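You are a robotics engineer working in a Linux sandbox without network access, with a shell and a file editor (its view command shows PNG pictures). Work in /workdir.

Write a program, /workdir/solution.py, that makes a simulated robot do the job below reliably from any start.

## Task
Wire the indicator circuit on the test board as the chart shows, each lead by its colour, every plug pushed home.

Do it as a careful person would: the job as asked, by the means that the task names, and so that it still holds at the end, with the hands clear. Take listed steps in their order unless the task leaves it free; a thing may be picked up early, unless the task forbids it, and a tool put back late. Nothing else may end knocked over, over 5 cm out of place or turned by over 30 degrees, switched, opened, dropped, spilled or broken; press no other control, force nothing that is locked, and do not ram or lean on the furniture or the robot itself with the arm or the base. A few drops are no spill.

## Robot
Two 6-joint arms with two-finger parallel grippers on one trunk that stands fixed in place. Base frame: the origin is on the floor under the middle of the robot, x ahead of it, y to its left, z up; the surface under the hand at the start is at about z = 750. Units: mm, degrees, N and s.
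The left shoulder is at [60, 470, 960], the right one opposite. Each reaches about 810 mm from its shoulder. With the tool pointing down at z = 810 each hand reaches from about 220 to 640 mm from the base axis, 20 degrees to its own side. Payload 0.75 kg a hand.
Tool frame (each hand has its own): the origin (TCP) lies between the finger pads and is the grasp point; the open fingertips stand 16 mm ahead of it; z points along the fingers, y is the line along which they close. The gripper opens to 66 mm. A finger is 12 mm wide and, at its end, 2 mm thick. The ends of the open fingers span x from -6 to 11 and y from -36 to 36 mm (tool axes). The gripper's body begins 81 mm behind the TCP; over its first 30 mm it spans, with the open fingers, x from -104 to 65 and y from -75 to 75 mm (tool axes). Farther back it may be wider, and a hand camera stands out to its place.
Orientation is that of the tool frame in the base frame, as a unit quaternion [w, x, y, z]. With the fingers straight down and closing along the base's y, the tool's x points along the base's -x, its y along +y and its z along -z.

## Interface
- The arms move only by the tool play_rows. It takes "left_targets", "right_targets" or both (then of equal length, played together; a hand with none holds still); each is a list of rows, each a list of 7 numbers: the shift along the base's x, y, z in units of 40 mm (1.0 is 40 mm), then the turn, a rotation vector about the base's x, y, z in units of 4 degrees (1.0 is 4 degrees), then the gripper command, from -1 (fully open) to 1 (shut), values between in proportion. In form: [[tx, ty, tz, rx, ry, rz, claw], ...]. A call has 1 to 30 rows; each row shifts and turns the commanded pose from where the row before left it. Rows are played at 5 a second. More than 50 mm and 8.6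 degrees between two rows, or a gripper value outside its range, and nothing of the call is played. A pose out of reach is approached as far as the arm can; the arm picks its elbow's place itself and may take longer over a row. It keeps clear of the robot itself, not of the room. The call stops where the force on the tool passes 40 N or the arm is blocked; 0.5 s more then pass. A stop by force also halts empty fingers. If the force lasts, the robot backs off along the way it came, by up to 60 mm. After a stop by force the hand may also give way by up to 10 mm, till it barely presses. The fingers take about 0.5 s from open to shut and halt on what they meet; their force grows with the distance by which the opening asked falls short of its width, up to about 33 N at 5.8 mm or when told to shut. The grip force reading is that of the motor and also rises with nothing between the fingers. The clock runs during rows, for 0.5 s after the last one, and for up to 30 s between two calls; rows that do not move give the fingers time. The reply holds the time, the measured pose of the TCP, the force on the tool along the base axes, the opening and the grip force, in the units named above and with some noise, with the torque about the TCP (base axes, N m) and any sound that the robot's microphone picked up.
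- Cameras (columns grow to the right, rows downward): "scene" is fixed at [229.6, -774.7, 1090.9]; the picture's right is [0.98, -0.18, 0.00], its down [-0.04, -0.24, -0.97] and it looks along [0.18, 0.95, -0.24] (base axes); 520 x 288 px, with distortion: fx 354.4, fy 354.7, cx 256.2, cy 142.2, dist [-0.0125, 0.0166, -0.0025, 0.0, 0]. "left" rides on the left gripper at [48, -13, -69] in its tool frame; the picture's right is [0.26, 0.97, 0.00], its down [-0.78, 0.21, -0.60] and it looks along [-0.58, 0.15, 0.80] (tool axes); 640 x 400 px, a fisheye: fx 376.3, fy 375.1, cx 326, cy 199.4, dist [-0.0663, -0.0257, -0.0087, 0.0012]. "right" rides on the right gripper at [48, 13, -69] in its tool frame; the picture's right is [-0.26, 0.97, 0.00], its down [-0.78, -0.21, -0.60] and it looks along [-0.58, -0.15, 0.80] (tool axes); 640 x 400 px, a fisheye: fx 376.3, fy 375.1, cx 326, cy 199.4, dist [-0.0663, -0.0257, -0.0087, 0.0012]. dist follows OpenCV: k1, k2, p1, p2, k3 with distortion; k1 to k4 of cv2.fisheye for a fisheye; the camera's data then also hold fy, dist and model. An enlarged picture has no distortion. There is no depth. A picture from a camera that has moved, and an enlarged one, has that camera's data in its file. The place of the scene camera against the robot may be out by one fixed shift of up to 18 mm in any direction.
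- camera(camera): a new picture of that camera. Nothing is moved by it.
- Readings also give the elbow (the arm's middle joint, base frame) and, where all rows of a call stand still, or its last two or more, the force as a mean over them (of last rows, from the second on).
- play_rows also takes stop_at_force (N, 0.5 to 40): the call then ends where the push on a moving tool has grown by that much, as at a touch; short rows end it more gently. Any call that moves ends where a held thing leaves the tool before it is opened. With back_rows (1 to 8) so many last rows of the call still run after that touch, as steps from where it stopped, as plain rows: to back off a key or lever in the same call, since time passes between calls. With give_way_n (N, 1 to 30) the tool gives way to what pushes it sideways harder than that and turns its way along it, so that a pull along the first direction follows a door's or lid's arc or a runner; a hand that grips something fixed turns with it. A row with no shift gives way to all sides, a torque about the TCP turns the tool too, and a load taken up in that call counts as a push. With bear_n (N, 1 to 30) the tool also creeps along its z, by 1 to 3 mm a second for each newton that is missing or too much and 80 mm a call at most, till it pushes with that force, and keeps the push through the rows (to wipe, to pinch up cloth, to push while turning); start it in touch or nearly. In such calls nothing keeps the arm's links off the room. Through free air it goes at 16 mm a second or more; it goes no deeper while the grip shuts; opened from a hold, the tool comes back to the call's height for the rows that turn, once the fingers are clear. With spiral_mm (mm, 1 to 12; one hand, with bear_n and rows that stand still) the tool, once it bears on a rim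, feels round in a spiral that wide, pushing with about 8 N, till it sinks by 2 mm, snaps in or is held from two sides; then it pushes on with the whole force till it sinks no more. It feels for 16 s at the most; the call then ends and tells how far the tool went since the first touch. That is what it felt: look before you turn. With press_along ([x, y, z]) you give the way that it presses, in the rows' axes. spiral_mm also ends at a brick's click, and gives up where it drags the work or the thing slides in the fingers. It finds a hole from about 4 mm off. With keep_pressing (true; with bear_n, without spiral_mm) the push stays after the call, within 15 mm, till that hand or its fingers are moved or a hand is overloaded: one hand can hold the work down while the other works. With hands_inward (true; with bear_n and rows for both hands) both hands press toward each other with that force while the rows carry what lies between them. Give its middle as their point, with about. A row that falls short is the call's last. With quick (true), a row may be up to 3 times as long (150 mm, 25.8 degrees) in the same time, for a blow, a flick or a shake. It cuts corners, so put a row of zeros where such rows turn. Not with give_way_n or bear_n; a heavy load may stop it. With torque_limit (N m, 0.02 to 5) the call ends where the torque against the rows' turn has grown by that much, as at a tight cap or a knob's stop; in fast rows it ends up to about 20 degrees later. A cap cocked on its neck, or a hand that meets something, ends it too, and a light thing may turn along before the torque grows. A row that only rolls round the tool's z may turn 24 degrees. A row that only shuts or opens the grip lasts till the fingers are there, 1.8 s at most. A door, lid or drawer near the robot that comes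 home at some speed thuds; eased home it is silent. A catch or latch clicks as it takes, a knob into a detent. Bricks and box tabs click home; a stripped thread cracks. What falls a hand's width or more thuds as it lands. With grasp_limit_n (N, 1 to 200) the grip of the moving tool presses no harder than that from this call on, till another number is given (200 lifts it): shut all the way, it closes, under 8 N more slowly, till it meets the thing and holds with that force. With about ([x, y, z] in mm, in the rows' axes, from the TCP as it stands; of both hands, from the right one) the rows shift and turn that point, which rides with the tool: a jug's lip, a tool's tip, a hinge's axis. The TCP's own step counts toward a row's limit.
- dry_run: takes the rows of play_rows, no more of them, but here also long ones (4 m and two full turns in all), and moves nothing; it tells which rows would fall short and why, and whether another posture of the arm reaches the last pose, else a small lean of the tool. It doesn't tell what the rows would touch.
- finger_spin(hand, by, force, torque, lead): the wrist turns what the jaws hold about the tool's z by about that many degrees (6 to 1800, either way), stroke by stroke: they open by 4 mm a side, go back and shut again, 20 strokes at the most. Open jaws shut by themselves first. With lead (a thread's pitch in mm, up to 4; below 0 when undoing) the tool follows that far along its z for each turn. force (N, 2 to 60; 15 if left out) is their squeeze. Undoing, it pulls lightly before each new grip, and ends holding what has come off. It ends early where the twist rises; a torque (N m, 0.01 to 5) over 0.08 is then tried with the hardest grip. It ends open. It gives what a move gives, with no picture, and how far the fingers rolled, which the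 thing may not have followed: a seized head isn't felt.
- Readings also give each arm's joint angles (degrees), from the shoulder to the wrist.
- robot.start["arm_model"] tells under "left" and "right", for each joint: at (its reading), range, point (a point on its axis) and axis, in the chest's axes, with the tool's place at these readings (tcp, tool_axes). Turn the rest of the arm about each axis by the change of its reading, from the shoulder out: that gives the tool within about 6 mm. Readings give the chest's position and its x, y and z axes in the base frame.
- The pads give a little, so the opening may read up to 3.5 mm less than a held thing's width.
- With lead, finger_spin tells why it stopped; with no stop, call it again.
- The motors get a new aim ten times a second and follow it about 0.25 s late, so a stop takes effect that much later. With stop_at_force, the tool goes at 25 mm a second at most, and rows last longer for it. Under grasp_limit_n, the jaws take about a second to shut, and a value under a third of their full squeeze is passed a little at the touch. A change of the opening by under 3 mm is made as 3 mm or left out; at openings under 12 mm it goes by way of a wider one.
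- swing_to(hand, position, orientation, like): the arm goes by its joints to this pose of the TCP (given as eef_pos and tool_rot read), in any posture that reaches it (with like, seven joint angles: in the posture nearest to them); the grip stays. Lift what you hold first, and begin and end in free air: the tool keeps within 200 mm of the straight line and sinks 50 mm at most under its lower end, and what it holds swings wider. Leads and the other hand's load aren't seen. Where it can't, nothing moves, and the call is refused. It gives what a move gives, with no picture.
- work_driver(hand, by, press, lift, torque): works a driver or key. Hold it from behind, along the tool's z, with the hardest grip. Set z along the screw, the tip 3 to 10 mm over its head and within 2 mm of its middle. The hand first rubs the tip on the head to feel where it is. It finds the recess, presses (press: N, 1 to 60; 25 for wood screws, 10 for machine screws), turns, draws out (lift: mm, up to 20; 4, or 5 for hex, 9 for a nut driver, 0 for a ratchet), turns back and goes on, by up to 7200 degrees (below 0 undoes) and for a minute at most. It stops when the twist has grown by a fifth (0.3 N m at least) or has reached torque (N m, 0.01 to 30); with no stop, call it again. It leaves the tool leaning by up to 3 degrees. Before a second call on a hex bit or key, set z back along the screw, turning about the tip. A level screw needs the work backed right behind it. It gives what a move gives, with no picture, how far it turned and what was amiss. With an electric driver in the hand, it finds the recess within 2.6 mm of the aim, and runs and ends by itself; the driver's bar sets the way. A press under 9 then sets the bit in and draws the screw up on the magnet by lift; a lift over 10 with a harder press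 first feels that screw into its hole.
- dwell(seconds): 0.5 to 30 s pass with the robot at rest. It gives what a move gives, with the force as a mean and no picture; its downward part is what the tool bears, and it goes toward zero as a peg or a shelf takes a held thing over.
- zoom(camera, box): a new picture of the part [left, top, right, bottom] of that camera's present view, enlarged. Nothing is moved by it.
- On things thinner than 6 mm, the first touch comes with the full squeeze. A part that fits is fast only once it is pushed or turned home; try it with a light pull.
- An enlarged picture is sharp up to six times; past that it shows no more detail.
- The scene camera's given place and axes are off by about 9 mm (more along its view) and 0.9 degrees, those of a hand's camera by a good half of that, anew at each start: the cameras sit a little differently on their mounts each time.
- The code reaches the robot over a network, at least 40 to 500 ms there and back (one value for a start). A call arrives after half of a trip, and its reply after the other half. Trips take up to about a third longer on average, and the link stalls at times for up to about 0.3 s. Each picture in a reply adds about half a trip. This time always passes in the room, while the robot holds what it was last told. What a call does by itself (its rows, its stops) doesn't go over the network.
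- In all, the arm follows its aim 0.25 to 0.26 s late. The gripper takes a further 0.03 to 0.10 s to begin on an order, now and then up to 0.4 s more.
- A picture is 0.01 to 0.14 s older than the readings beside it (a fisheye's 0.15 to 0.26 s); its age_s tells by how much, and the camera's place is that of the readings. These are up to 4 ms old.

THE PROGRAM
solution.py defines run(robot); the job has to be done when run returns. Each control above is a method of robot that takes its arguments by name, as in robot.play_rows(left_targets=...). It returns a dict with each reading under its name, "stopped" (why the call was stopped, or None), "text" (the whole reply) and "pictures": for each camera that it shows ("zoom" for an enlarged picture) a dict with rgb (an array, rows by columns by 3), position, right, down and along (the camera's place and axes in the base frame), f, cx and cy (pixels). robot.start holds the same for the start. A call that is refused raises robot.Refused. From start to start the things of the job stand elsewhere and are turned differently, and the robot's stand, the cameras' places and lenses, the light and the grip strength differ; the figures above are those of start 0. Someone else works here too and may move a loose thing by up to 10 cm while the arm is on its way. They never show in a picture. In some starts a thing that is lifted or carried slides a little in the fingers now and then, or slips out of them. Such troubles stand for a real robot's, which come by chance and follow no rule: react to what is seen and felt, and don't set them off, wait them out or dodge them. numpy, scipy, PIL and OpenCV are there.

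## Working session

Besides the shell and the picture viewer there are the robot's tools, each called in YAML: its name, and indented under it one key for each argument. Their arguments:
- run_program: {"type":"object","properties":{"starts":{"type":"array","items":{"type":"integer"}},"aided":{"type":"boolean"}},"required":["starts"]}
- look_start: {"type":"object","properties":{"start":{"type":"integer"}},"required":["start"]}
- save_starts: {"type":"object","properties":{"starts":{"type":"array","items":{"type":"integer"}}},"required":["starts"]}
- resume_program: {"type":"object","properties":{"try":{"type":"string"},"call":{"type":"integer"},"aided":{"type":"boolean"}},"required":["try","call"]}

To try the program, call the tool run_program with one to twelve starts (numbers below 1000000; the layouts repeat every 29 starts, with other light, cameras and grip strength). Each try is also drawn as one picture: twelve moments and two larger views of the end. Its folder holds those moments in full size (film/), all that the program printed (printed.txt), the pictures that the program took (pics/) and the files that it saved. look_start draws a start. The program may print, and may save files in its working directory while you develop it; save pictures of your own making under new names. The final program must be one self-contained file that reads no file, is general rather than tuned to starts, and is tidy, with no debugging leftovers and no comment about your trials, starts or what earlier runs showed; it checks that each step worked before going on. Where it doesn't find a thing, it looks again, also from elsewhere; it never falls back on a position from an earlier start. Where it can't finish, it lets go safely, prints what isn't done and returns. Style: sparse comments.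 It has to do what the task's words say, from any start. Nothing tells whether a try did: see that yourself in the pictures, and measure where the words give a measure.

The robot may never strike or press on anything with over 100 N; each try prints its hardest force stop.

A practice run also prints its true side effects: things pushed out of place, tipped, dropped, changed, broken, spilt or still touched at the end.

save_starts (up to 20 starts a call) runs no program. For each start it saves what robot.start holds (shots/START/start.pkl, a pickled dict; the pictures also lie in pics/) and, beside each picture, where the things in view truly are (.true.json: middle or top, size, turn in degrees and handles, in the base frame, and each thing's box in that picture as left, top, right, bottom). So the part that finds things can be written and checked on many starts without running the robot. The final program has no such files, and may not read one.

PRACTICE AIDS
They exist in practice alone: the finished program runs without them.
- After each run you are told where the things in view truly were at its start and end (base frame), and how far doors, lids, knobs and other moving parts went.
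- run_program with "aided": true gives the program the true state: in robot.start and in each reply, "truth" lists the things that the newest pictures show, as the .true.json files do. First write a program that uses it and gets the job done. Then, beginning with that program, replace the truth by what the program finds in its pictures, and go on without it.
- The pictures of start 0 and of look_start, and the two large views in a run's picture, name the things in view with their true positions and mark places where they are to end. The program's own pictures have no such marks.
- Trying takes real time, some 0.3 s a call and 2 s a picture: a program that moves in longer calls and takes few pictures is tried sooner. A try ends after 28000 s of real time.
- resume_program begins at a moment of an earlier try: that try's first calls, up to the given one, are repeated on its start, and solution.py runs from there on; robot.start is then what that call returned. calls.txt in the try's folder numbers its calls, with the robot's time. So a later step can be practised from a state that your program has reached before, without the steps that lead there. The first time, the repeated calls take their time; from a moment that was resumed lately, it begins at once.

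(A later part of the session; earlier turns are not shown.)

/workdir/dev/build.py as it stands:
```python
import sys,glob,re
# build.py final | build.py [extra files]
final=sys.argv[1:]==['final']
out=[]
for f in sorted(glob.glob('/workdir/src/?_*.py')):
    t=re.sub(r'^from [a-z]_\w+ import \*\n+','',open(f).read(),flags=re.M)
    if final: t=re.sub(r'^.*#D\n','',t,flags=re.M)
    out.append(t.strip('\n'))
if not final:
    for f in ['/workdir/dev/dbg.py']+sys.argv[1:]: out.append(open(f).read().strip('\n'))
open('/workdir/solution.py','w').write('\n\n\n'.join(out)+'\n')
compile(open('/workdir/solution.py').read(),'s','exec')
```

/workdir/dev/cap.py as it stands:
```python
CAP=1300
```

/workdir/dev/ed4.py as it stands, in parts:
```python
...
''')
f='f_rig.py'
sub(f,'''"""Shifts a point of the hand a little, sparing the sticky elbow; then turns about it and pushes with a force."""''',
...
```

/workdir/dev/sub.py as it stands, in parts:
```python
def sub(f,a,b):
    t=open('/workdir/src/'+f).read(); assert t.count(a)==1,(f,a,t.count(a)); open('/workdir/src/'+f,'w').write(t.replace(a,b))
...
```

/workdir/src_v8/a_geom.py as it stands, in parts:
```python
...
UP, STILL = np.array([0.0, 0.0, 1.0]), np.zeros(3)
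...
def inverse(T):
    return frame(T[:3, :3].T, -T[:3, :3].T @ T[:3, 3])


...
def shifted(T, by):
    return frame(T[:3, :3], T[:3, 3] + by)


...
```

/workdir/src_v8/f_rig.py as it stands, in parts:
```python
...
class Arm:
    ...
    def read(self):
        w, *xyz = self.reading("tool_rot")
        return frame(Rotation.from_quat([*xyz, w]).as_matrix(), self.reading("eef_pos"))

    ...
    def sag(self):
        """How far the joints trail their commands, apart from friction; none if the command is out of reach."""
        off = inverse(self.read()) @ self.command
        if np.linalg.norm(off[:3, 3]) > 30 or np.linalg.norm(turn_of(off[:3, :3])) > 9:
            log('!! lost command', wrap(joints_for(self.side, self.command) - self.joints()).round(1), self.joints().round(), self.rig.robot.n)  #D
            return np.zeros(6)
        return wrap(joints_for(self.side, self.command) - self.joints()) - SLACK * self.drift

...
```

```bash
cd /workdir && python3 - <<'EOF'
import sys; sys.path.insert(0,'dev')
from sub import *
sub('f_rig.py',"""        off = inverse(self.read()) @ self.command
        if np.linalg.norm(off[:3, 3]) > 30 or""","""        off = inverse(shifted(self.read(), 12 * UP)) @ self.command
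        if np.linalg.norm(off[:3, 3]) > 35 or""")
EOF
grep -B26 '^!! again' runs/046_start136/log.txt | cut -c1-170; echo; grep -B14 -A2 'not properly' runs/046_start156/log.txt | cut -c1-170; for s in 135 137 156; do echo; grep -B4 'too near' runs/046_start$s/log.txt | cut -c1-170; done
```

```text
touch [10.3  8.1  8.   8.   7.9] [-2.0, 0.0, 14.5]
down [-1.23 -0.16  3.85]
held 60 11.1 [-0.3 -4.6 36. ] 0.84 198
== regrip yellow [ 305. -249.  756.] -154 0.0 200
touch [18.5 16.2 14.6 12.  10.4  8.3  6.7  6.6  6.6  6.5] [-0.7, -0.5, 16.5]
   lean 44 [1.  0.3 0.9]
touch [7.  7.  6.9 6.9] [0.3, -0.9, 16.4]
held 62 11.1 [-1.  -4.4 39.7] 0.77 219
64 c223 tip [-70.3 -10.8  21.6] mid [-67.8 -10.9] load [ 1.3 -0.1 12.4] 55.7 0.82 393/449 None
   free [ 0.  -2.6 35.7] 0.97 kept [ 0.2 -1.8 34.4] 0.97
66 c226 tip [-0.2 -1.8  9.9] mid [-0.1 -1.7] load [ 1.1 -0.1 12.3] 55.6 0.97 236/269 None
   dab [ 0.4 -0.6  3.3] [1.1 0.3 0.4] [1.5 0.5 0.3]
   read gap 14.1
   free [-0.  -2.6 36.2] 0.93 kept [-1.3 -1.8 34.4] 0.8
68 c231 tip [ 1.3  0.3 -1.1] mid [ 1.1 -0. ] load [ 2.3 -0.2 13.1] 55.6 0.8 254/299 None
   farther -3.1
   dab [ 0.1 -0.3  2.6] [ 0.  -0.4 -0.7] [ 0.1 -0.4 -0.6]
   dab [-0.1  0.1  2. ] [-0.   0.8 -0.3] [ 0.2  0.7 -0.5]
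   dab [ 0.  -1.4  1.4] [-0.   0.2  0. ] [ 0.3  0.6 -0.1]
   dab [ 0.  -0.9  2.1] [ 0.3  0.4 -0.2] [ 0.7  0.7 -0.4]
   read gap 13.4
   free [ 0.  -2.4 35.6] 0.98 kept [-0.1 -0.1 34.4] 0.8
70 c256 tip [0.7 2.1 0. ] mid [1.4 0. ] load [ 2.3  0.2 11. ] 55.6 0.8 239/282 None
   dab [0.4 0.3 2.7] [-0.1  0.   0.3] [ 0.  -0.1  0.3]
   dab [0.2 0.  3.2] [-0.3  0.2  0.1] [-0.1  0.3  0. ]
   dab [-0.3  0.2  2.6] [ 0.4  0.4 -0. ] [ 0.5  0.5 -0. ]
!! again 274

27 c80 tip [ -0.7   0.2 -13.5] mid [-0.6 -0.3] load [ 1.9  0.1 13.1] 52.4 0.87 283/370 None
stands 29 red [-0.1  0.3  0.4] 0.81 None
   parked right True [-0.  -0.7 -0.3 -0.1 -0.1  0.1]
plugs red [([460.0, 206.0, 758.0], 120, 0.98)] ['b<r']
== red [460. 206. 758.] 120 0 left 3.1 89
seen 31 [459.82 206.54 759.24] [-0.51  0.86 -0.01] 0.92 None
close 32 [459.3  207.1  761.43] [-0.51  0.86 -0.01] 0.76
close 33 [459.09 207.13 762.31] [-0.52  0.86 -0.02] 0.78
close 34 [458.54 207.12 760.64] [-0.51  0.86 -0.11] 0.86
grasp Grasp(cost=3.0, lean=20, skew=0)
touch [13.2 12.   8.3  7.   6.9  6.9  7. ] [-10.2, 5.9, 14.0]
down [-0.46  0.4   2.76]
load? 35 5.3 [-1.5  1.7 15.4] 0.1
load? 36 5.3 [-1.6  1.7 15.6] 0.1
!! red a red plug is not properly in the fingers 111
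   parked left True [-0.2 -0.1 -0.7 -0.  -0.1  0.1]
plugs red [([453.0, 217.0, 756.0], 123, 1.0)] ['b<r']

grasp Grasp(cost=3.5, lean=10, skew=0)
touch [11.6 10.5 10.4  4.   3.3  0.  -1. ] [-7.2, 8.4, 3.7]
down [-0.43  0.63 -5.97]
held 59 11.0 [2.9 5.9 8.5] 0.62 204
!! green a green plug is held too near its end 204

touch [17.9 17.  13.8 12.6 12.6 12.5] [-4.1, 2.9, 11.4]
   lean 38 [ 1.8 -0.6  1.2]
touch [5.5 5.4 5.4 5.3] [-4.8, 4.7, 12.5]
held 86 11.2 [ 4.6 -1.8 44.7] 0.92 325
!! green a green plug is held too near its end 325

touch [20.9 19.  16.5 14.4 12.7 11.7 10.1 10.1 10.1 10.1] [-10.0, 10.3, 11.7]
   lean 38 [ 1.7 -2.   0.9]
touch [6.4 6.5 6.5 6.4] [-7.5, 9.9, 13.2]
held 46 11.1 [-12.1  -0.5  31. ] 0.68 183
!! red a red plug is held too near its end 183
```

```bash
cd /workdir && python3 dev/build.py dev/cap.py
```

```text
(no output)
```

run_program:
  starts: [176,178,179,181,182,184,188,189,190,192,196,197]
  aided: false

```text
start 176: the program ran to its end; ended at 786 s after 464 calls; force stops 0; side effects: none; picture: runs/047_start176/film.png
truly, at the start (base frame, mm): red lead middle [462.0, 187.0, 753.0]; red plug middle [481.0, 375.0, 756.0], turned -9.0 degrees; red plug middle [400.0, 26.0, 756.0], turned -20.0 degrees; yellow lead middle [276.0, 63.0, 753.0]; yellow plug middle [266.0, 242.0, 756.0], turned 6.0 degrees; yellow plug middle [257.0, -116.0, 756.0], turned -9.0 degrees; blue lead middle [398.0, 96.0, 753.0]; blue plug middle [379.0, 275.0, 756.0], turned 9.0 degrees; blue plug middle [387.0, -83.0, 756.0], turned -7.0 degrees; green lead middle [350.0, 131.0, 753.0]; green plug middle [335.0, 309.0, 756.0], turned 9.0 degrees; green plug middle [336.0, -49.0, 756.0], turned -7.0 degrees
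truly, at the end (base frame, mm): red lead middle [535.0, 133.0, 882.0]; red plug middle [523.0, 262.0, 804.0], turned -14.0 degrees; red plug middle [523.0, 38.0, 804.0], turned -34.0 degrees; yellow lead middle [505.0, -63.0, 891.0]; yellow plug middle [523.0, -10.0, 804.0], turned -19.0 degrees; yellow plug middle [523.0, -74.0, 804.0], turned -35.0 degrees; blue lead middle [522.0, 13.0, 869.0]; blue plug middle [523.0, 150.0, 804.0], turned -18.0 degrees; blue plug middle [523.0, -122.0, 804.0], turned -53.0 degrees; green lead middle [523.0, 207.0, 850.0]; green plug middle [523.0, 102.0, 804.0], turned -1.0 degrees; green plug middle [523.0, 214.0, 804.0], turned -3.0 degrees
seated 8 troubles 0 relays 0 lifts 0 rakes 0 regrips 1 calls 464

start 178: the program ran to its end; ended at 1101 s after 578 calls; force stops 0; side effects: none; picture: runs/047_start178/film.png
truly, at the start (base frame, mm): red lead middle [401.0, -7.0, 753.0]; red plug middle [387.0, 172.0, 756.0], turned 9.0 degrees; red plug middle [386.0, -186.0, 756.0], turned -7.0 degrees; yellow lead middle [298.0, -75.0, 753.0]; yellow plug middle [288.0, 105.0, 756.0], turned 6.0 degrees; yellow plug middle [292.0, -253.0, 756.0], turned -5.0 degrees; blue lead middle [452.0, -73.0, 753.0]; blue plug middle [429.0, 105.0, 756.0], turned 10.0 degrees; blue plug middle [445.0, -252.0, 756.0], turned -6.0 degrees; green lead middle [323.0, 17.0, 753.0]; green plug middle [288.0, 193.0, 756.0], turned 16.0 degrees; green plug middle [329.0, -162.0, 756.0], turned 0.0 degrees
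truly, at the end (base frame, mm): red lead middle [518.0, 53.0, 884.0]; red plug middle [523.0, 162.0, 804.0], turned 68.0 degrees; red plug middle [523.0, -62.0, 804.0], turned 4.0 degrees; yellow lead middle [528.0, -167.0, 891.0]; yellow plug middle [523.0, -110.0, 804.0], turned 0.0 degrees; yellow plug middle [523.0, -174.0, 804.0], turned -34.0 degrees; blue lead middle [528.0, -84.0, 867.0]; blue plug middle [523.0, 50.0, 804.0], turned 91.0 degrees; blue plug middle [523.0, -222.0, 804.0], turned 14.0 degrees; green lead middle [509.0, 106.0, 839.0]; green plug middle [523.0, 2.0, 804.0], turned 31.0 degrees; green plug middle [523.0, 114.0, 804.0], turned -18.0 degrees
seated 8 troubles 1 relays 1 lifts 0 rakes 0 regrips 4 calls 578

start 179: the program ran to its end; ended at 1177 s after 584 calls; force stops 1, the hardest at 40 N; side effects: none; picture: runs/047_start179/film.png
truly, at the start (base frame, mm): red lead middle [454.0, 7.0, 754.0]; red plug middle [453.0, 190.0, 756.0], turned 2.0 degrees; red plug middle [456.0, -168.0, 756.0], turned 0.0 degrees; yellow lead middle [344.0, -8.0, 753.0]; yellow plug middle [374.0, 168.0, 756.0], turned -6.0 degrees; yellow plug middle [287.0, -178.0, 756.0], turned -20.0 degrees; blue lead middle [433.0, -79.0, 753.0]; blue plug middle [469.0, 95.0, 756.0], turned -4.0 degrees; blue plug middle [402.0, -256.0, 756.0], turned -17.0 degrees; green lead middle [342.0, -18.0, 754.0]; green plug middle [299.0, 160.0, 756.0], turned -177.0 degrees; green plug middle [357.0, -197.0, 756.0], turned -177.0 degrees
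truly, at the end (base frame, mm): red lead middle [509.0, 57.0, 841.0]; red plug middle [523.0, -62.0, 804.0], turned 159.0 degrees; red plug middle [523.0, 162.0, 804.0], turned 161.0 degrees; yellow lead middle [510.0, -87.0, 877.0]; yellow plug middle [523.0, -110.0, 804.0], turned 87.0 degrees; yellow plug middle [523.0, -174.0, 804.0], turned 4.0 degrees; blue lead middle [503.0, -85.0, 861.0]; blue plug middle [523.0, 50.0, 804.0], turned -3.0 degrees; blue plug middle [523.0, -222.0, 804.0], turned -137.0 degrees; green lead middle [511.0, 55.0, 832.0]; green plug middle [523.0, 114.0, 804.0], turned 157.0 degrees; green plug middle [523.0, 2.0, 804.0], turned 6.0 degrees
seated 8 troubles 1 relays 1 lifts 1 rakes 0 regrips 2 calls 584

start 181: the program ran to its end; ended at 972 s after 588 calls; force stops 0; side effects: none; picture: runs/047_start181/film.png
truly, at the start (base frame, mm): red lead middle [447.0, 65.0, 753.0]; red plug middle [494.0, 240.0, 756.0], turned -9.0 degrees; red plug middle [396.0, -105.0, 756.0], turned -20.0 degrees; yellow lead middle [293.0, 42.0, 753.0]; yellow plug middle [282.0, 222.0, 756.0], turned 6.0 degrees; yellow plug middle [276.0, -136.0, 756.0], turned -9.0 degrees; blue lead middle [406.0, 50.0, 753.0]; blue plug middle [342.0, 218.0, 756.0], turned 24.0 degrees; blue plug middle [442.0, -126.0, 756.0], turned 7.0 degrees; green lead middle [364.0, -67.0, 753.0]; green plug middle [323.0, 107.0, 756.0], turned 16.0 degrees; green plug middle [382.0, -246.0, 756.0], turned 4.0 degrees
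truly, at the end (base frame, mm): red lead middle [537.0, 40.0, 878.0]; red plug middle [523.0, 162.0, 804.0], turned -17.0 degrees; red plug middle [523.0, -62.0, 804.0], turned -86.0 degrees; yellow lead middle [513.0, -118.0, 892.0]; yellow plug middle [523.0, -110.0, 804.0], turned 45.0 degrees; yellow plug middle [523.0, -174.0, 804.0], turned 18.0 degrees; blue lead middle [524.0, -85.0, 869.0]; blue plug middle [523.0, 50.0, 804.0], turned 95.0 degrees; blue plug middle [523.0, -222.0, 804.0], turned 18.0 degrees; green lead middle [518.0, 83.0, 892.0]; green plug middle [523.0, 114.0, 804.0], turned -2.0 degrees; green plug middle [523.0, 2.0, 804.0], turned 17.0 degrees
truly, parts that move: rear wheel turns from 0 (shut) to 360 (open) degrees: 0 at the start, 0 to 0 on the way, 0 at the end
seated 8 troubles 2 relays 1 lifts 0 rakes 0 regrips 3 calls 588

start 182: the program ran to its end; ended at 1787 s after 832 calls; force stops 0; side effects: none; picture: runs/047_start182/film.png
truly, at the start (base frame, mm): red lead middle [457.0, 19.0, 755.0]; red plug middle [472.0, 199.0, 756.0], turned 179.0 degrees; red plug middle [473.0, -159.0, 756.0], turned -176.0 degrees; yellow lead middle [317.0, 96.0, 753.0]; yellow plug middle [334.0, 275.0, 756.0], turned -3.0 degrees; yellow plug middle [271.0, -77.0, 756.0], turned -18.0 degrees; blue lead middle [421.0, -21.0, 753.0]; blue plug middle [387.0, 156.0, 756.0], turned 178.0 degrees; blue plug middle [440.0, -199.0, 756.0], turned -169.0 degrees; green lead middle [407.0, -48.0, 753.0]; green plug middle [457.0, 125.0, 756.0], turned -11.0 degrees; green plug middle [329.0, -210.0, 756.0], turned -27.0 degrees
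truly, at the end (base frame, mm): red lead middle [519.0, 35.0, 832.0]; red plug middle [523.0, -62.0, 804.0], turned -35.0 degrees; red plug middle [523.0, 162.0, 804.0], turned 155.0 degrees; yellow lead middle [511.0, -123.0, 895.0]; yellow plug middle [523.0, -110.0, 804.0], turned 106.0 degrees; yellow plug middle [523.0, -174.0, 804.0], turned 9.0 degrees; blue lead middle [527.0, -84.0, 868.0]; blue plug middle [523.0, 50.0, 804.0], turned 82.0 degrees; blue plug middle [523.0, -222.0, 804.0], turned 17.0 degrees; green lead middle [512.0, 47.0, 897.0]; green plug middle [523.0, 114.0, 804.0], turned 0.0 degrees; green plug middle [523.0, 2.0, 804.0], turned -105.0 degrees
truly, parts that move: rear wheel turns from 0 (shut) to 360 (open) degrees: 0 at the start, 0 to 0 on the way, 0 at the end
seated 8 troubles 2 relays 1 lifts 2 rakes 4 regrips 3 calls 832

start 184: the program ran to its end; ended at 1071 s after 584 calls; force stops 0; side effects: none; picture: runs/047_start184/film.png
truly, at the start (base frame, mm): red lead middle [435.0, 93.0, 753.0]; red plug middle [453.0, 272.0, 756.0], turned -1.0 degrees; red plug middle [389.0, -81.0, 756.0], turned -17.0 degrees; yellow lead middle [290.0, -12.0, 753.0]; yellow plug middle [285.0, 168.0, 756.0], turned 4.0 degrees; yellow plug middle [265.0, -189.0, 756.0], turned -11.0 degrees; blue lead middle [441.0, 105.0, 753.0]; blue plug middle [392.0, 279.0, 756.0], turned -174.0 degrees; blue plug middle [462.0, -72.0, 756.0], turned -171.0 degrees; green lead middle [362.0, -5.0, 753.0]; green plug middle [355.0, 174.0, 756.0], turned 7.0 degrees; green plug middle [340.0, -183.0, 756.0], turned -10.0 degrees
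truly, at the end (base frame, mm): red lead middle [531.0, 42.0, 884.0]; red plug middle [523.0, 162.0, 804.0], turned -15.0 degrees; red plug middle [523.0, -62.0, 804.0], turned -68.0 degrees; yellow lead middle [518.0, -165.0, 893.0]; yellow plug middle [523.0, -110.0, 804.0], turned 6.0 degrees; yellow plug middle [523.0, -174.0, 804.0], turned -29.0 degrees; blue lead middle [542.0, -80.0, 859.0]; blue plug middle [523.0, 50.0, 804.0], turned -17.0 degrees; blue plug middle [523.0, -222.0, 804.0], turned 59.0 degrees; green lead middle [526.0, 76.0, 895.0]; green plug middle [523.0, 114.0, 804.0], turned 17.0 degrees; green plug middle [523.0, 2.0, 804.0], turned 19.0 degrees
truly, parts that move: rear wheel turns from 0 (shut) to 360 (open) degrees: 0 at the start, 0 to 0 on the way, 0 at the end
seated 8 troubles 1 relays 0 lifts 0 rakes 1 regrips 4 calls 584

start 188: the program ran to its end; ended at 879 s after 511 calls; force stops 0; side effects: none; picture: runs/047_start188/film.png
truly, at the start (base frame, mm): red lead middle [415.0, 145.0, 753.0]; red plug middle [403.0, 324.0, 756.0], turned 8.0 degrees; red plug middle [397.0, -34.0, 756.0], turned -8.0 degrees; yellow lead middle [293.0, 116.0, 753.0]; yellow plug middle [295.0, 296.0, 756.0], turned 2.0 degrees; yellow plug middle [263.0, -61.0, 756.0], turned -13.0 degrees; blue lead middle [450.0, 155.0, 753.0]; blue plug middle [450.0, 334.0, 756.0], turned 11.0 degrees; blue plug middle [455.0, -24.0, 756.0], turned -11.0 degrees; green lead middle [345.0, 43.0, 753.0]; green plug middle [331.0, 222.0, 756.0], turned 9.0 degrees; green plug middle [330.0, -136.0, 756.0], turned -7.0 degrees
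truly, at the end (base frame, mm): red lead middle [531.0, 157.0, 883.0]; red plug middle [523.0, 262.0, 804.0], turned 59.0 degrees; red plug middle [523.0, 38.0, 804.0], turned -7.0 degrees; yellow lead middle [503.0, -61.0, 891.0]; yellow plug middle [523.0, -10.0, 804.0], turned -15.0 degrees; yellow plug middle [523.0, -74.0, 804.0], turned -38.0 degrees; blue lead middle [530.0, 16.0, 860.0]; blue plug middle [523.0, 150.0, 804.0], turned -18.0 degrees; blue plug middle [523.0, -122.0, 804.0], turned -63.0 degrees; green lead middle [526.0, 177.0, 895.0]; green plug middle [523.0, 214.0, 804.0], turned 16.0 degrees; green plug middle [523.0, 102.0, 804.0], turned -4.0 degrees
seated 8 troubles 0 relays 0 lifts 0 rakes 0 regrips 2 calls 511

start 189: the program ran to its end; ended at 1235 s after 604 calls; force stops 0; side effects: none; picture: runs/047_start189/film.png
truly, at the start (base frame, mm): red lead middle [442.0, -53.0, 753.0]; red plug middle [474.0, 124.0, 756.0], turned -10.0 degrees; red plug middle [385.0, -223.0, 756.0], turned -21.0 degrees; yellow lead middle [283.0, -1.0, 753.0]; yellow plug middle [273.0, 178.0, 756.0], turned 6.0 degrees; yellow plug middle [264.0, -180.0, 756.0], turned -9.0 degrees; blue lead middle [421.0, 1.0, 754.0]; blue plug middle [413.0, 180.0, 756.0], turned 15.0 degrees; blue plug middle [466.0, -174.0, 756.0], turned 5.0 degrees; green lead middle [347.0, -45.0, 753.0]; green plug middle [340.0, 135.0, 756.0], turned 7.0 degrees; green plug middle [325.0, -223.0, 756.0], turned -10.0 degrees
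truly, at the end (base frame, mm): red lead middle [531.0, 59.0, 881.0]; red plug middle [523.0, 162.0, 804.0], turned -38.0 degrees; red plug middle [523.0, -62.0, 804.0], turned -171.0 degrees; yellow lead middle [518.0, -166.0, 892.0]; yellow plug middle [523.0, -110.0, 804.0], turned 0.0 degrees; yellow plug middle [523.0, -174.0, 804.0], turned -23.0 degrees; blue lead middle [534.0, -83.0, 862.0]; blue plug middle [523.0, 50.0, 804.0], turned 100.0 degrees; blue plug middle [523.0, -222.0, 804.0], turned 18.0 degrees; green lead middle [524.0, 72.0, 893.0]; green plug middle [523.0, 114.0, 804.0], turned 17.0 degrees; green plug middle [523.0, 2.0, 804.0], turned 4.0 degrees
truly, parts that move: rear wheel turns from 0 (shut) to 360 (open) degrees: 0 at the start, 0 to 0 on the way, 0 at the end
seated 8 troubles 0 relays 0 lifts 0 rakes 3 regrips 3 calls 604

start 190: the program ran to its end; ended at 1380 s after 786 calls; force stops 0; side effects: none; picture: runs/047_start190/film.png
truly, at the start (base frame, mm): red lead middle [400.0, 87.0, 754.0]; red plug middle [360.0, 263.0, 756.0], turned 12.0 degrees; red plug middle [409.0, -92.0, 756.0], turned 6.0 degrees; yellow lead middle [301.0, 4.0, 753.0]; yellow plug middle [289.0, 184.0, 756.0], turned 6.0 degrees; yellow plug middle [283.0, -174.0, 756.0], turned -9.0 degrees; blue lead middle [458.0, 20.0, 753.0]; blue plug middle [446.0, 199.0, 756.0], turned 6.0 degrees; blue plug middle [447.0, -159.0, 756.0], turned -7.0 degrees; green lead middle [381.0, 11.0, 753.0]; green plug middle [417.0, 187.0, 757.0], turned -169.0 degrees; green plug middle [322.0, -160.0, 756.0], turned -45.0 degrees
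truly, at the end (base frame, mm): red lead middle [545.0, 48.0, 857.0]; red plug middle [523.0, 162.0, 804.0], turned -38.0 degrees; red plug middle [523.0, -62.0, 804.0], turned -10.0 degrees; yellow lead middle [524.0, -185.0, 830.0]; yellow plug middle [523.0, -174.0, 804.0], turned 4.0 degrees; yellow plug middle [523.0, -110.0, 804.0], turned 17.0 degrees; blue lead middle [543.0, -81.0, 856.0]; blue plug middle [523.0, 50.0, 804.0], turned -15.0 degrees; blue plug middle [523.0, -222.0, 804.0], turned 31.0 degrees; green lead middle [532.0, 69.0, 896.0]; green plug middle [523.0, 114.0, 804.0], turned 34.0 degrees; green plug middle [523.0, 2.0, 804.0], turned 10.0 degrees
truly, parts that move: rear wheel turns from 0 (shut) to 360 (open) degrees: 0 at the start, 0 to 0 on the way, 0 at the end
seated 8 troubles 3 relays 3 lifts 1 rakes 0 regrips 6 calls 786

start 192: the program ran to its end; ended at 821 s after 477 calls; force stops 0; side effects: none; picture: runs/047_start192/film.png
truly, at the start (base frame, mm): red lead middle [398.0, -72.0, 753.0]; red plug middle [383.0, 107.0, 756.0], turned 7.0 degrees; red plug middle [383.0, -250.0, 756.0], turned -7.0 degrees; yellow lead middle [283.0, -20.0, 753.0]; yellow plug middle [280.0, 159.0, 756.0], turned 5.0 degrees; yellow plug middle [281.0, -199.0, 756.0], turned -5.0 degrees; blue lead middle [418.0, 15.0, 753.0]; blue plug middle [355.0, 181.0, 756.0], turned 20.0 degrees; blue plug middle [431.0, -168.0, 756.0], turned 5.0 degrees; green lead middle [319.0, -95.0, 753.0]; green plug middle [301.0, 83.0, 756.0], turned 11.0 degrees; green plug middle [307.0, -275.0, 756.0], turned -6.0 degrees
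truly, at the end (base frame, mm): red lead middle [534.0, 5.0, 884.0]; red plug middle [523.0, 112.0, 804.0], turned 35.0 degrees; red plug middle [523.0, -112.0, 804.0], turned 16.0 degrees; yellow lead middle [525.0, -213.0, 895.0]; yellow plug middle [523.0, -160.0, 804.0], turned 6.0 degrees; yellow plug middle [523.0, -224.0, 804.0], turned -54.0 degrees; blue lead middle [532.0, -129.0, 869.0]; blue plug middle [523.0, 0.0, 804.0], turned -14.0 degrees; blue plug middle [523.0, -272.0, 804.0], turned 20.0 degrees; green lead middle [523.0, 27.0, 895.0]; green plug middle [523.0, 64.0, 804.0], turned 57.0 degrees; green plug middle [523.0, -48.0, 804.0], turned 5.0 degrees
seated 8 troubles 0 relays 0 lifts 0 rakes 0 regrips 1 calls 477

start 196: the program ran to its end; ended at 1465 s after 879 calls; force stops 0; side effects: none; picture: runs/047_start196/film.png
truly, at the start (base frame, mm): red lead middle [452.0, -29.0, 754.0]; red plug middle [512.0, 137.0, 756.0], turned -15.0 degrees; red plug middle [403.0, -204.0, 756.0], turned -27.0 degrees; yellow lead middle [337.0, -91.0, 753.0]; yellow plug middle [364.0, 87.0, 756.0], turned -6.0 degrees; yellow plug middle [281.0, -261.0, 756.0], turned -22.0 degrees; blue lead middle [460.0, -43.0, 753.0]; blue plug middle [470.0, 137.0, 756.0], turned 1.0 degrees; blue plug middle [467.0, -221.0, 756.0], turned -7.0 degrees; green lead middle [390.0, -19.0, 753.0]; green plug middle [407.0, 160.0, 756.0], turned -1.0 degrees; green plug middle [345.0, -193.0, 756.0], turned -17.0 degrees
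truly, at the end (base frame, mm): red lead middle [510.0, -50.0, 859.0]; red plug middle [523.0, 62.0, 804.0], turned -18.0 degrees; red plug middle [523.0, -162.0, 804.0], turned -152.0 degrees; yellow lead middle [524.0, -254.0, 892.0]; yellow plug middle [523.0, -210.0, 804.0], turned 4.0 degrees; yellow plug middle [523.0, -274.0, 804.0], turned -23.0 degrees; blue lead middle [509.0, -187.0, 859.0]; blue plug middle [523.0, -322.0, 804.0], turned -89.0 degrees; blue plug middle [523.0, -50.0, 804.0], turned 166.0 degrees; green lead middle [524.0, -57.0, 896.0]; green plug middle [523.0, 14.0, 804.0], turned -15.0 degrees; green plug middle [523.0, -98.0, 804.0], turned -54.0 degrees; rear wheel middle [646.0, 529.0, 1072.0], turned to 0.0 degrees (shut 0.0, open 360.0)
truly, parts that move: rear wheel turns from 0 (shut) to 360 (open) degrees: 0 at the start, 0 to 0 on the way, 0 at the end
seated 8 troubles 4 relays 1 lifts 1 rakes 1 regrips 10 calls 879

start 197: the program ran to its end; ended at 1152 s after 659 calls; force stops 0; side effects: none; picture: runs/047_start197/film.png
truly, at the start (base frame, mm): red lead middle [418.0, 53.0, 753.0]; red plug middle [407.0, 233.0, 756.0], turned 8.0 degrees; red plug middle [399.0, -125.0, 756.0], turned -9.0 degrees; yellow lead middle [291.0, 92.0, 753.0]; yellow plug middle [263.0, 270.0, 756.0], turned 11.0 degrees; yellow plug middle [290.0, -87.0, 756.0], turned -4.0 degrees; blue lead middle [450.0, -62.0, 753.0]; blue plug middle [472.0, 117.0, 756.0], turned 1.0 degrees; blue plug middle [430.0, -238.0, 756.0], turned -22.0 degrees; green lead middle [338.0, -30.0, 753.0]; green plug middle [346.0, 149.0, 756.0], turned 2.0 degrees; green plug middle [301.0, -206.0, 756.0], turned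 -14.0 degrees
truly, at the end (base frame, mm): red lead middle [519.0, 45.0, 883.0]; red plug middle [523.0, 162.0, 804.0], turned -2.0 degrees; red plug middle [523.0, -62.0, 804.0], turned -87.0 degrees; yellow lead middle [510.0, -113.0, 889.0]; yellow plug middle [523.0, -110.0, 804.0], turned 69.0 degrees; yellow plug middle [523.0, -174.0, 804.0], turned 15.0 degrees; blue lead middle [533.0, -88.0, 862.0]; blue plug middle [523.0, 50.0, 804.0], turned 33.0 degrees; blue plug middle [523.0, -222.0, 804.0], turned -54.0 degrees; green lead middle [523.0, 84.0, 889.0]; green plug middle [523.0, 114.0, 804.0], turned 15.0 degrees; green plug middle [523.0, 2.0, 804.0], turned 14.0 degrees
truly, parts that move: rear wheel turns from 0 (shut) to 360 (open) degrees: 0 at the start, 0 to 0 on the way, 0 at the end
seated 8 troubles 3 relays 0 lifts 0 rakes 1 regrips 3 calls 659
```

```bash
cd /workdir && cp -r src src_v9 && grep -H '^!!' runs/047_start*/log.txt | cut -c1-200 | head -100
```

```text
runs/047_start178/log.txt:!! blue a blue plug is held too near its end 164
runs/047_start179/log.txt:!! red stopped in row 21 (right hand): the force on the tool passed its limit at 40 N (the readings are from after the stop); the commanded pose is now the measured one 338
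runs/047_start181/log.txt:!! route left 14 [383. 302. 956.] [487. 216. 828.] 42
runs/047_start181/log.txt:!! yellow a yellow plug is held too near its end 472
runs/047_start182/log.txt:!! blue a blue plug is not properly in the fingers 184
runs/047_start182/log.txt:!! again 569
runs/047_start184/log.txt:!! blue a blue plug has turned out of reach 45
runs/047_start190/log.txt:!! yellow a yellow plug is held too near its end 223
runs/047_start190/log.txt:!! yellow a yellow plug is held too near its end 314
runs/047_start190/log.txt:!! red a red plug is not properly in the fingers 535
runs/047_start196/log.txt:!! route left 8 [ 447.   85. 1018.] [ 260.  330. 1050.] 20
runs/047_start196/log.txt:!! route left 23 [412. 162. 940.] [509. 111. 829.] 368
runs/047_start196/log.txt:!! blue a blue plug is not properly in the fingers 674
runs/047_start196/log.txt:!! blue a blue plug has slid in the fingers 769
runs/047_start197/log.txt:!! again 147
runs/047_start197/log.txt:!! red a red plug is no longer where it was 244
runs/047_start197/log.txt:!! again 348
```

```bash
cd /workdir && python3 dev/build.py final && python3 dev/lint.py; wc solution.py; grep -n 'log(\|DBG\|#D\|open(' solution.py | head -20; cat dev/build.py
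```

```text
unused top ['run']
unused attrs set()
undefined joined {'parts'}
 2026 11611 91824 solution.py
287:        dark = -np.log(blur(view.rgb.max(2), 0.8) + 25)
580:        self.shade = np.log(rgb + 20)
import sys,glob,re
# build.py final | build.py [extra files]
final=sys.argv[1:]==['final']
out=[]
for f in sorted(glob.glob('/workdir/src/?_*.py')):
    t=re.sub(r'^from [a-z]_\w+ import \*\n+','',open(f).read(),flags=re.M)
    if final: t=re.sub(r'^.*#D\n','',t,flags=re.M)
    out.append(t.strip('\n'))
if not final:
    for f in ['/workdir/dev/dbg.py']+sys.argv[1:]: out.append(open(f).read().strip('\n'))
open('/workdir/solution.py','w').write('\n\n\n'.join(out)+'\n')
compile(open('/workdir/solution.py').read(),'s','exec')
```

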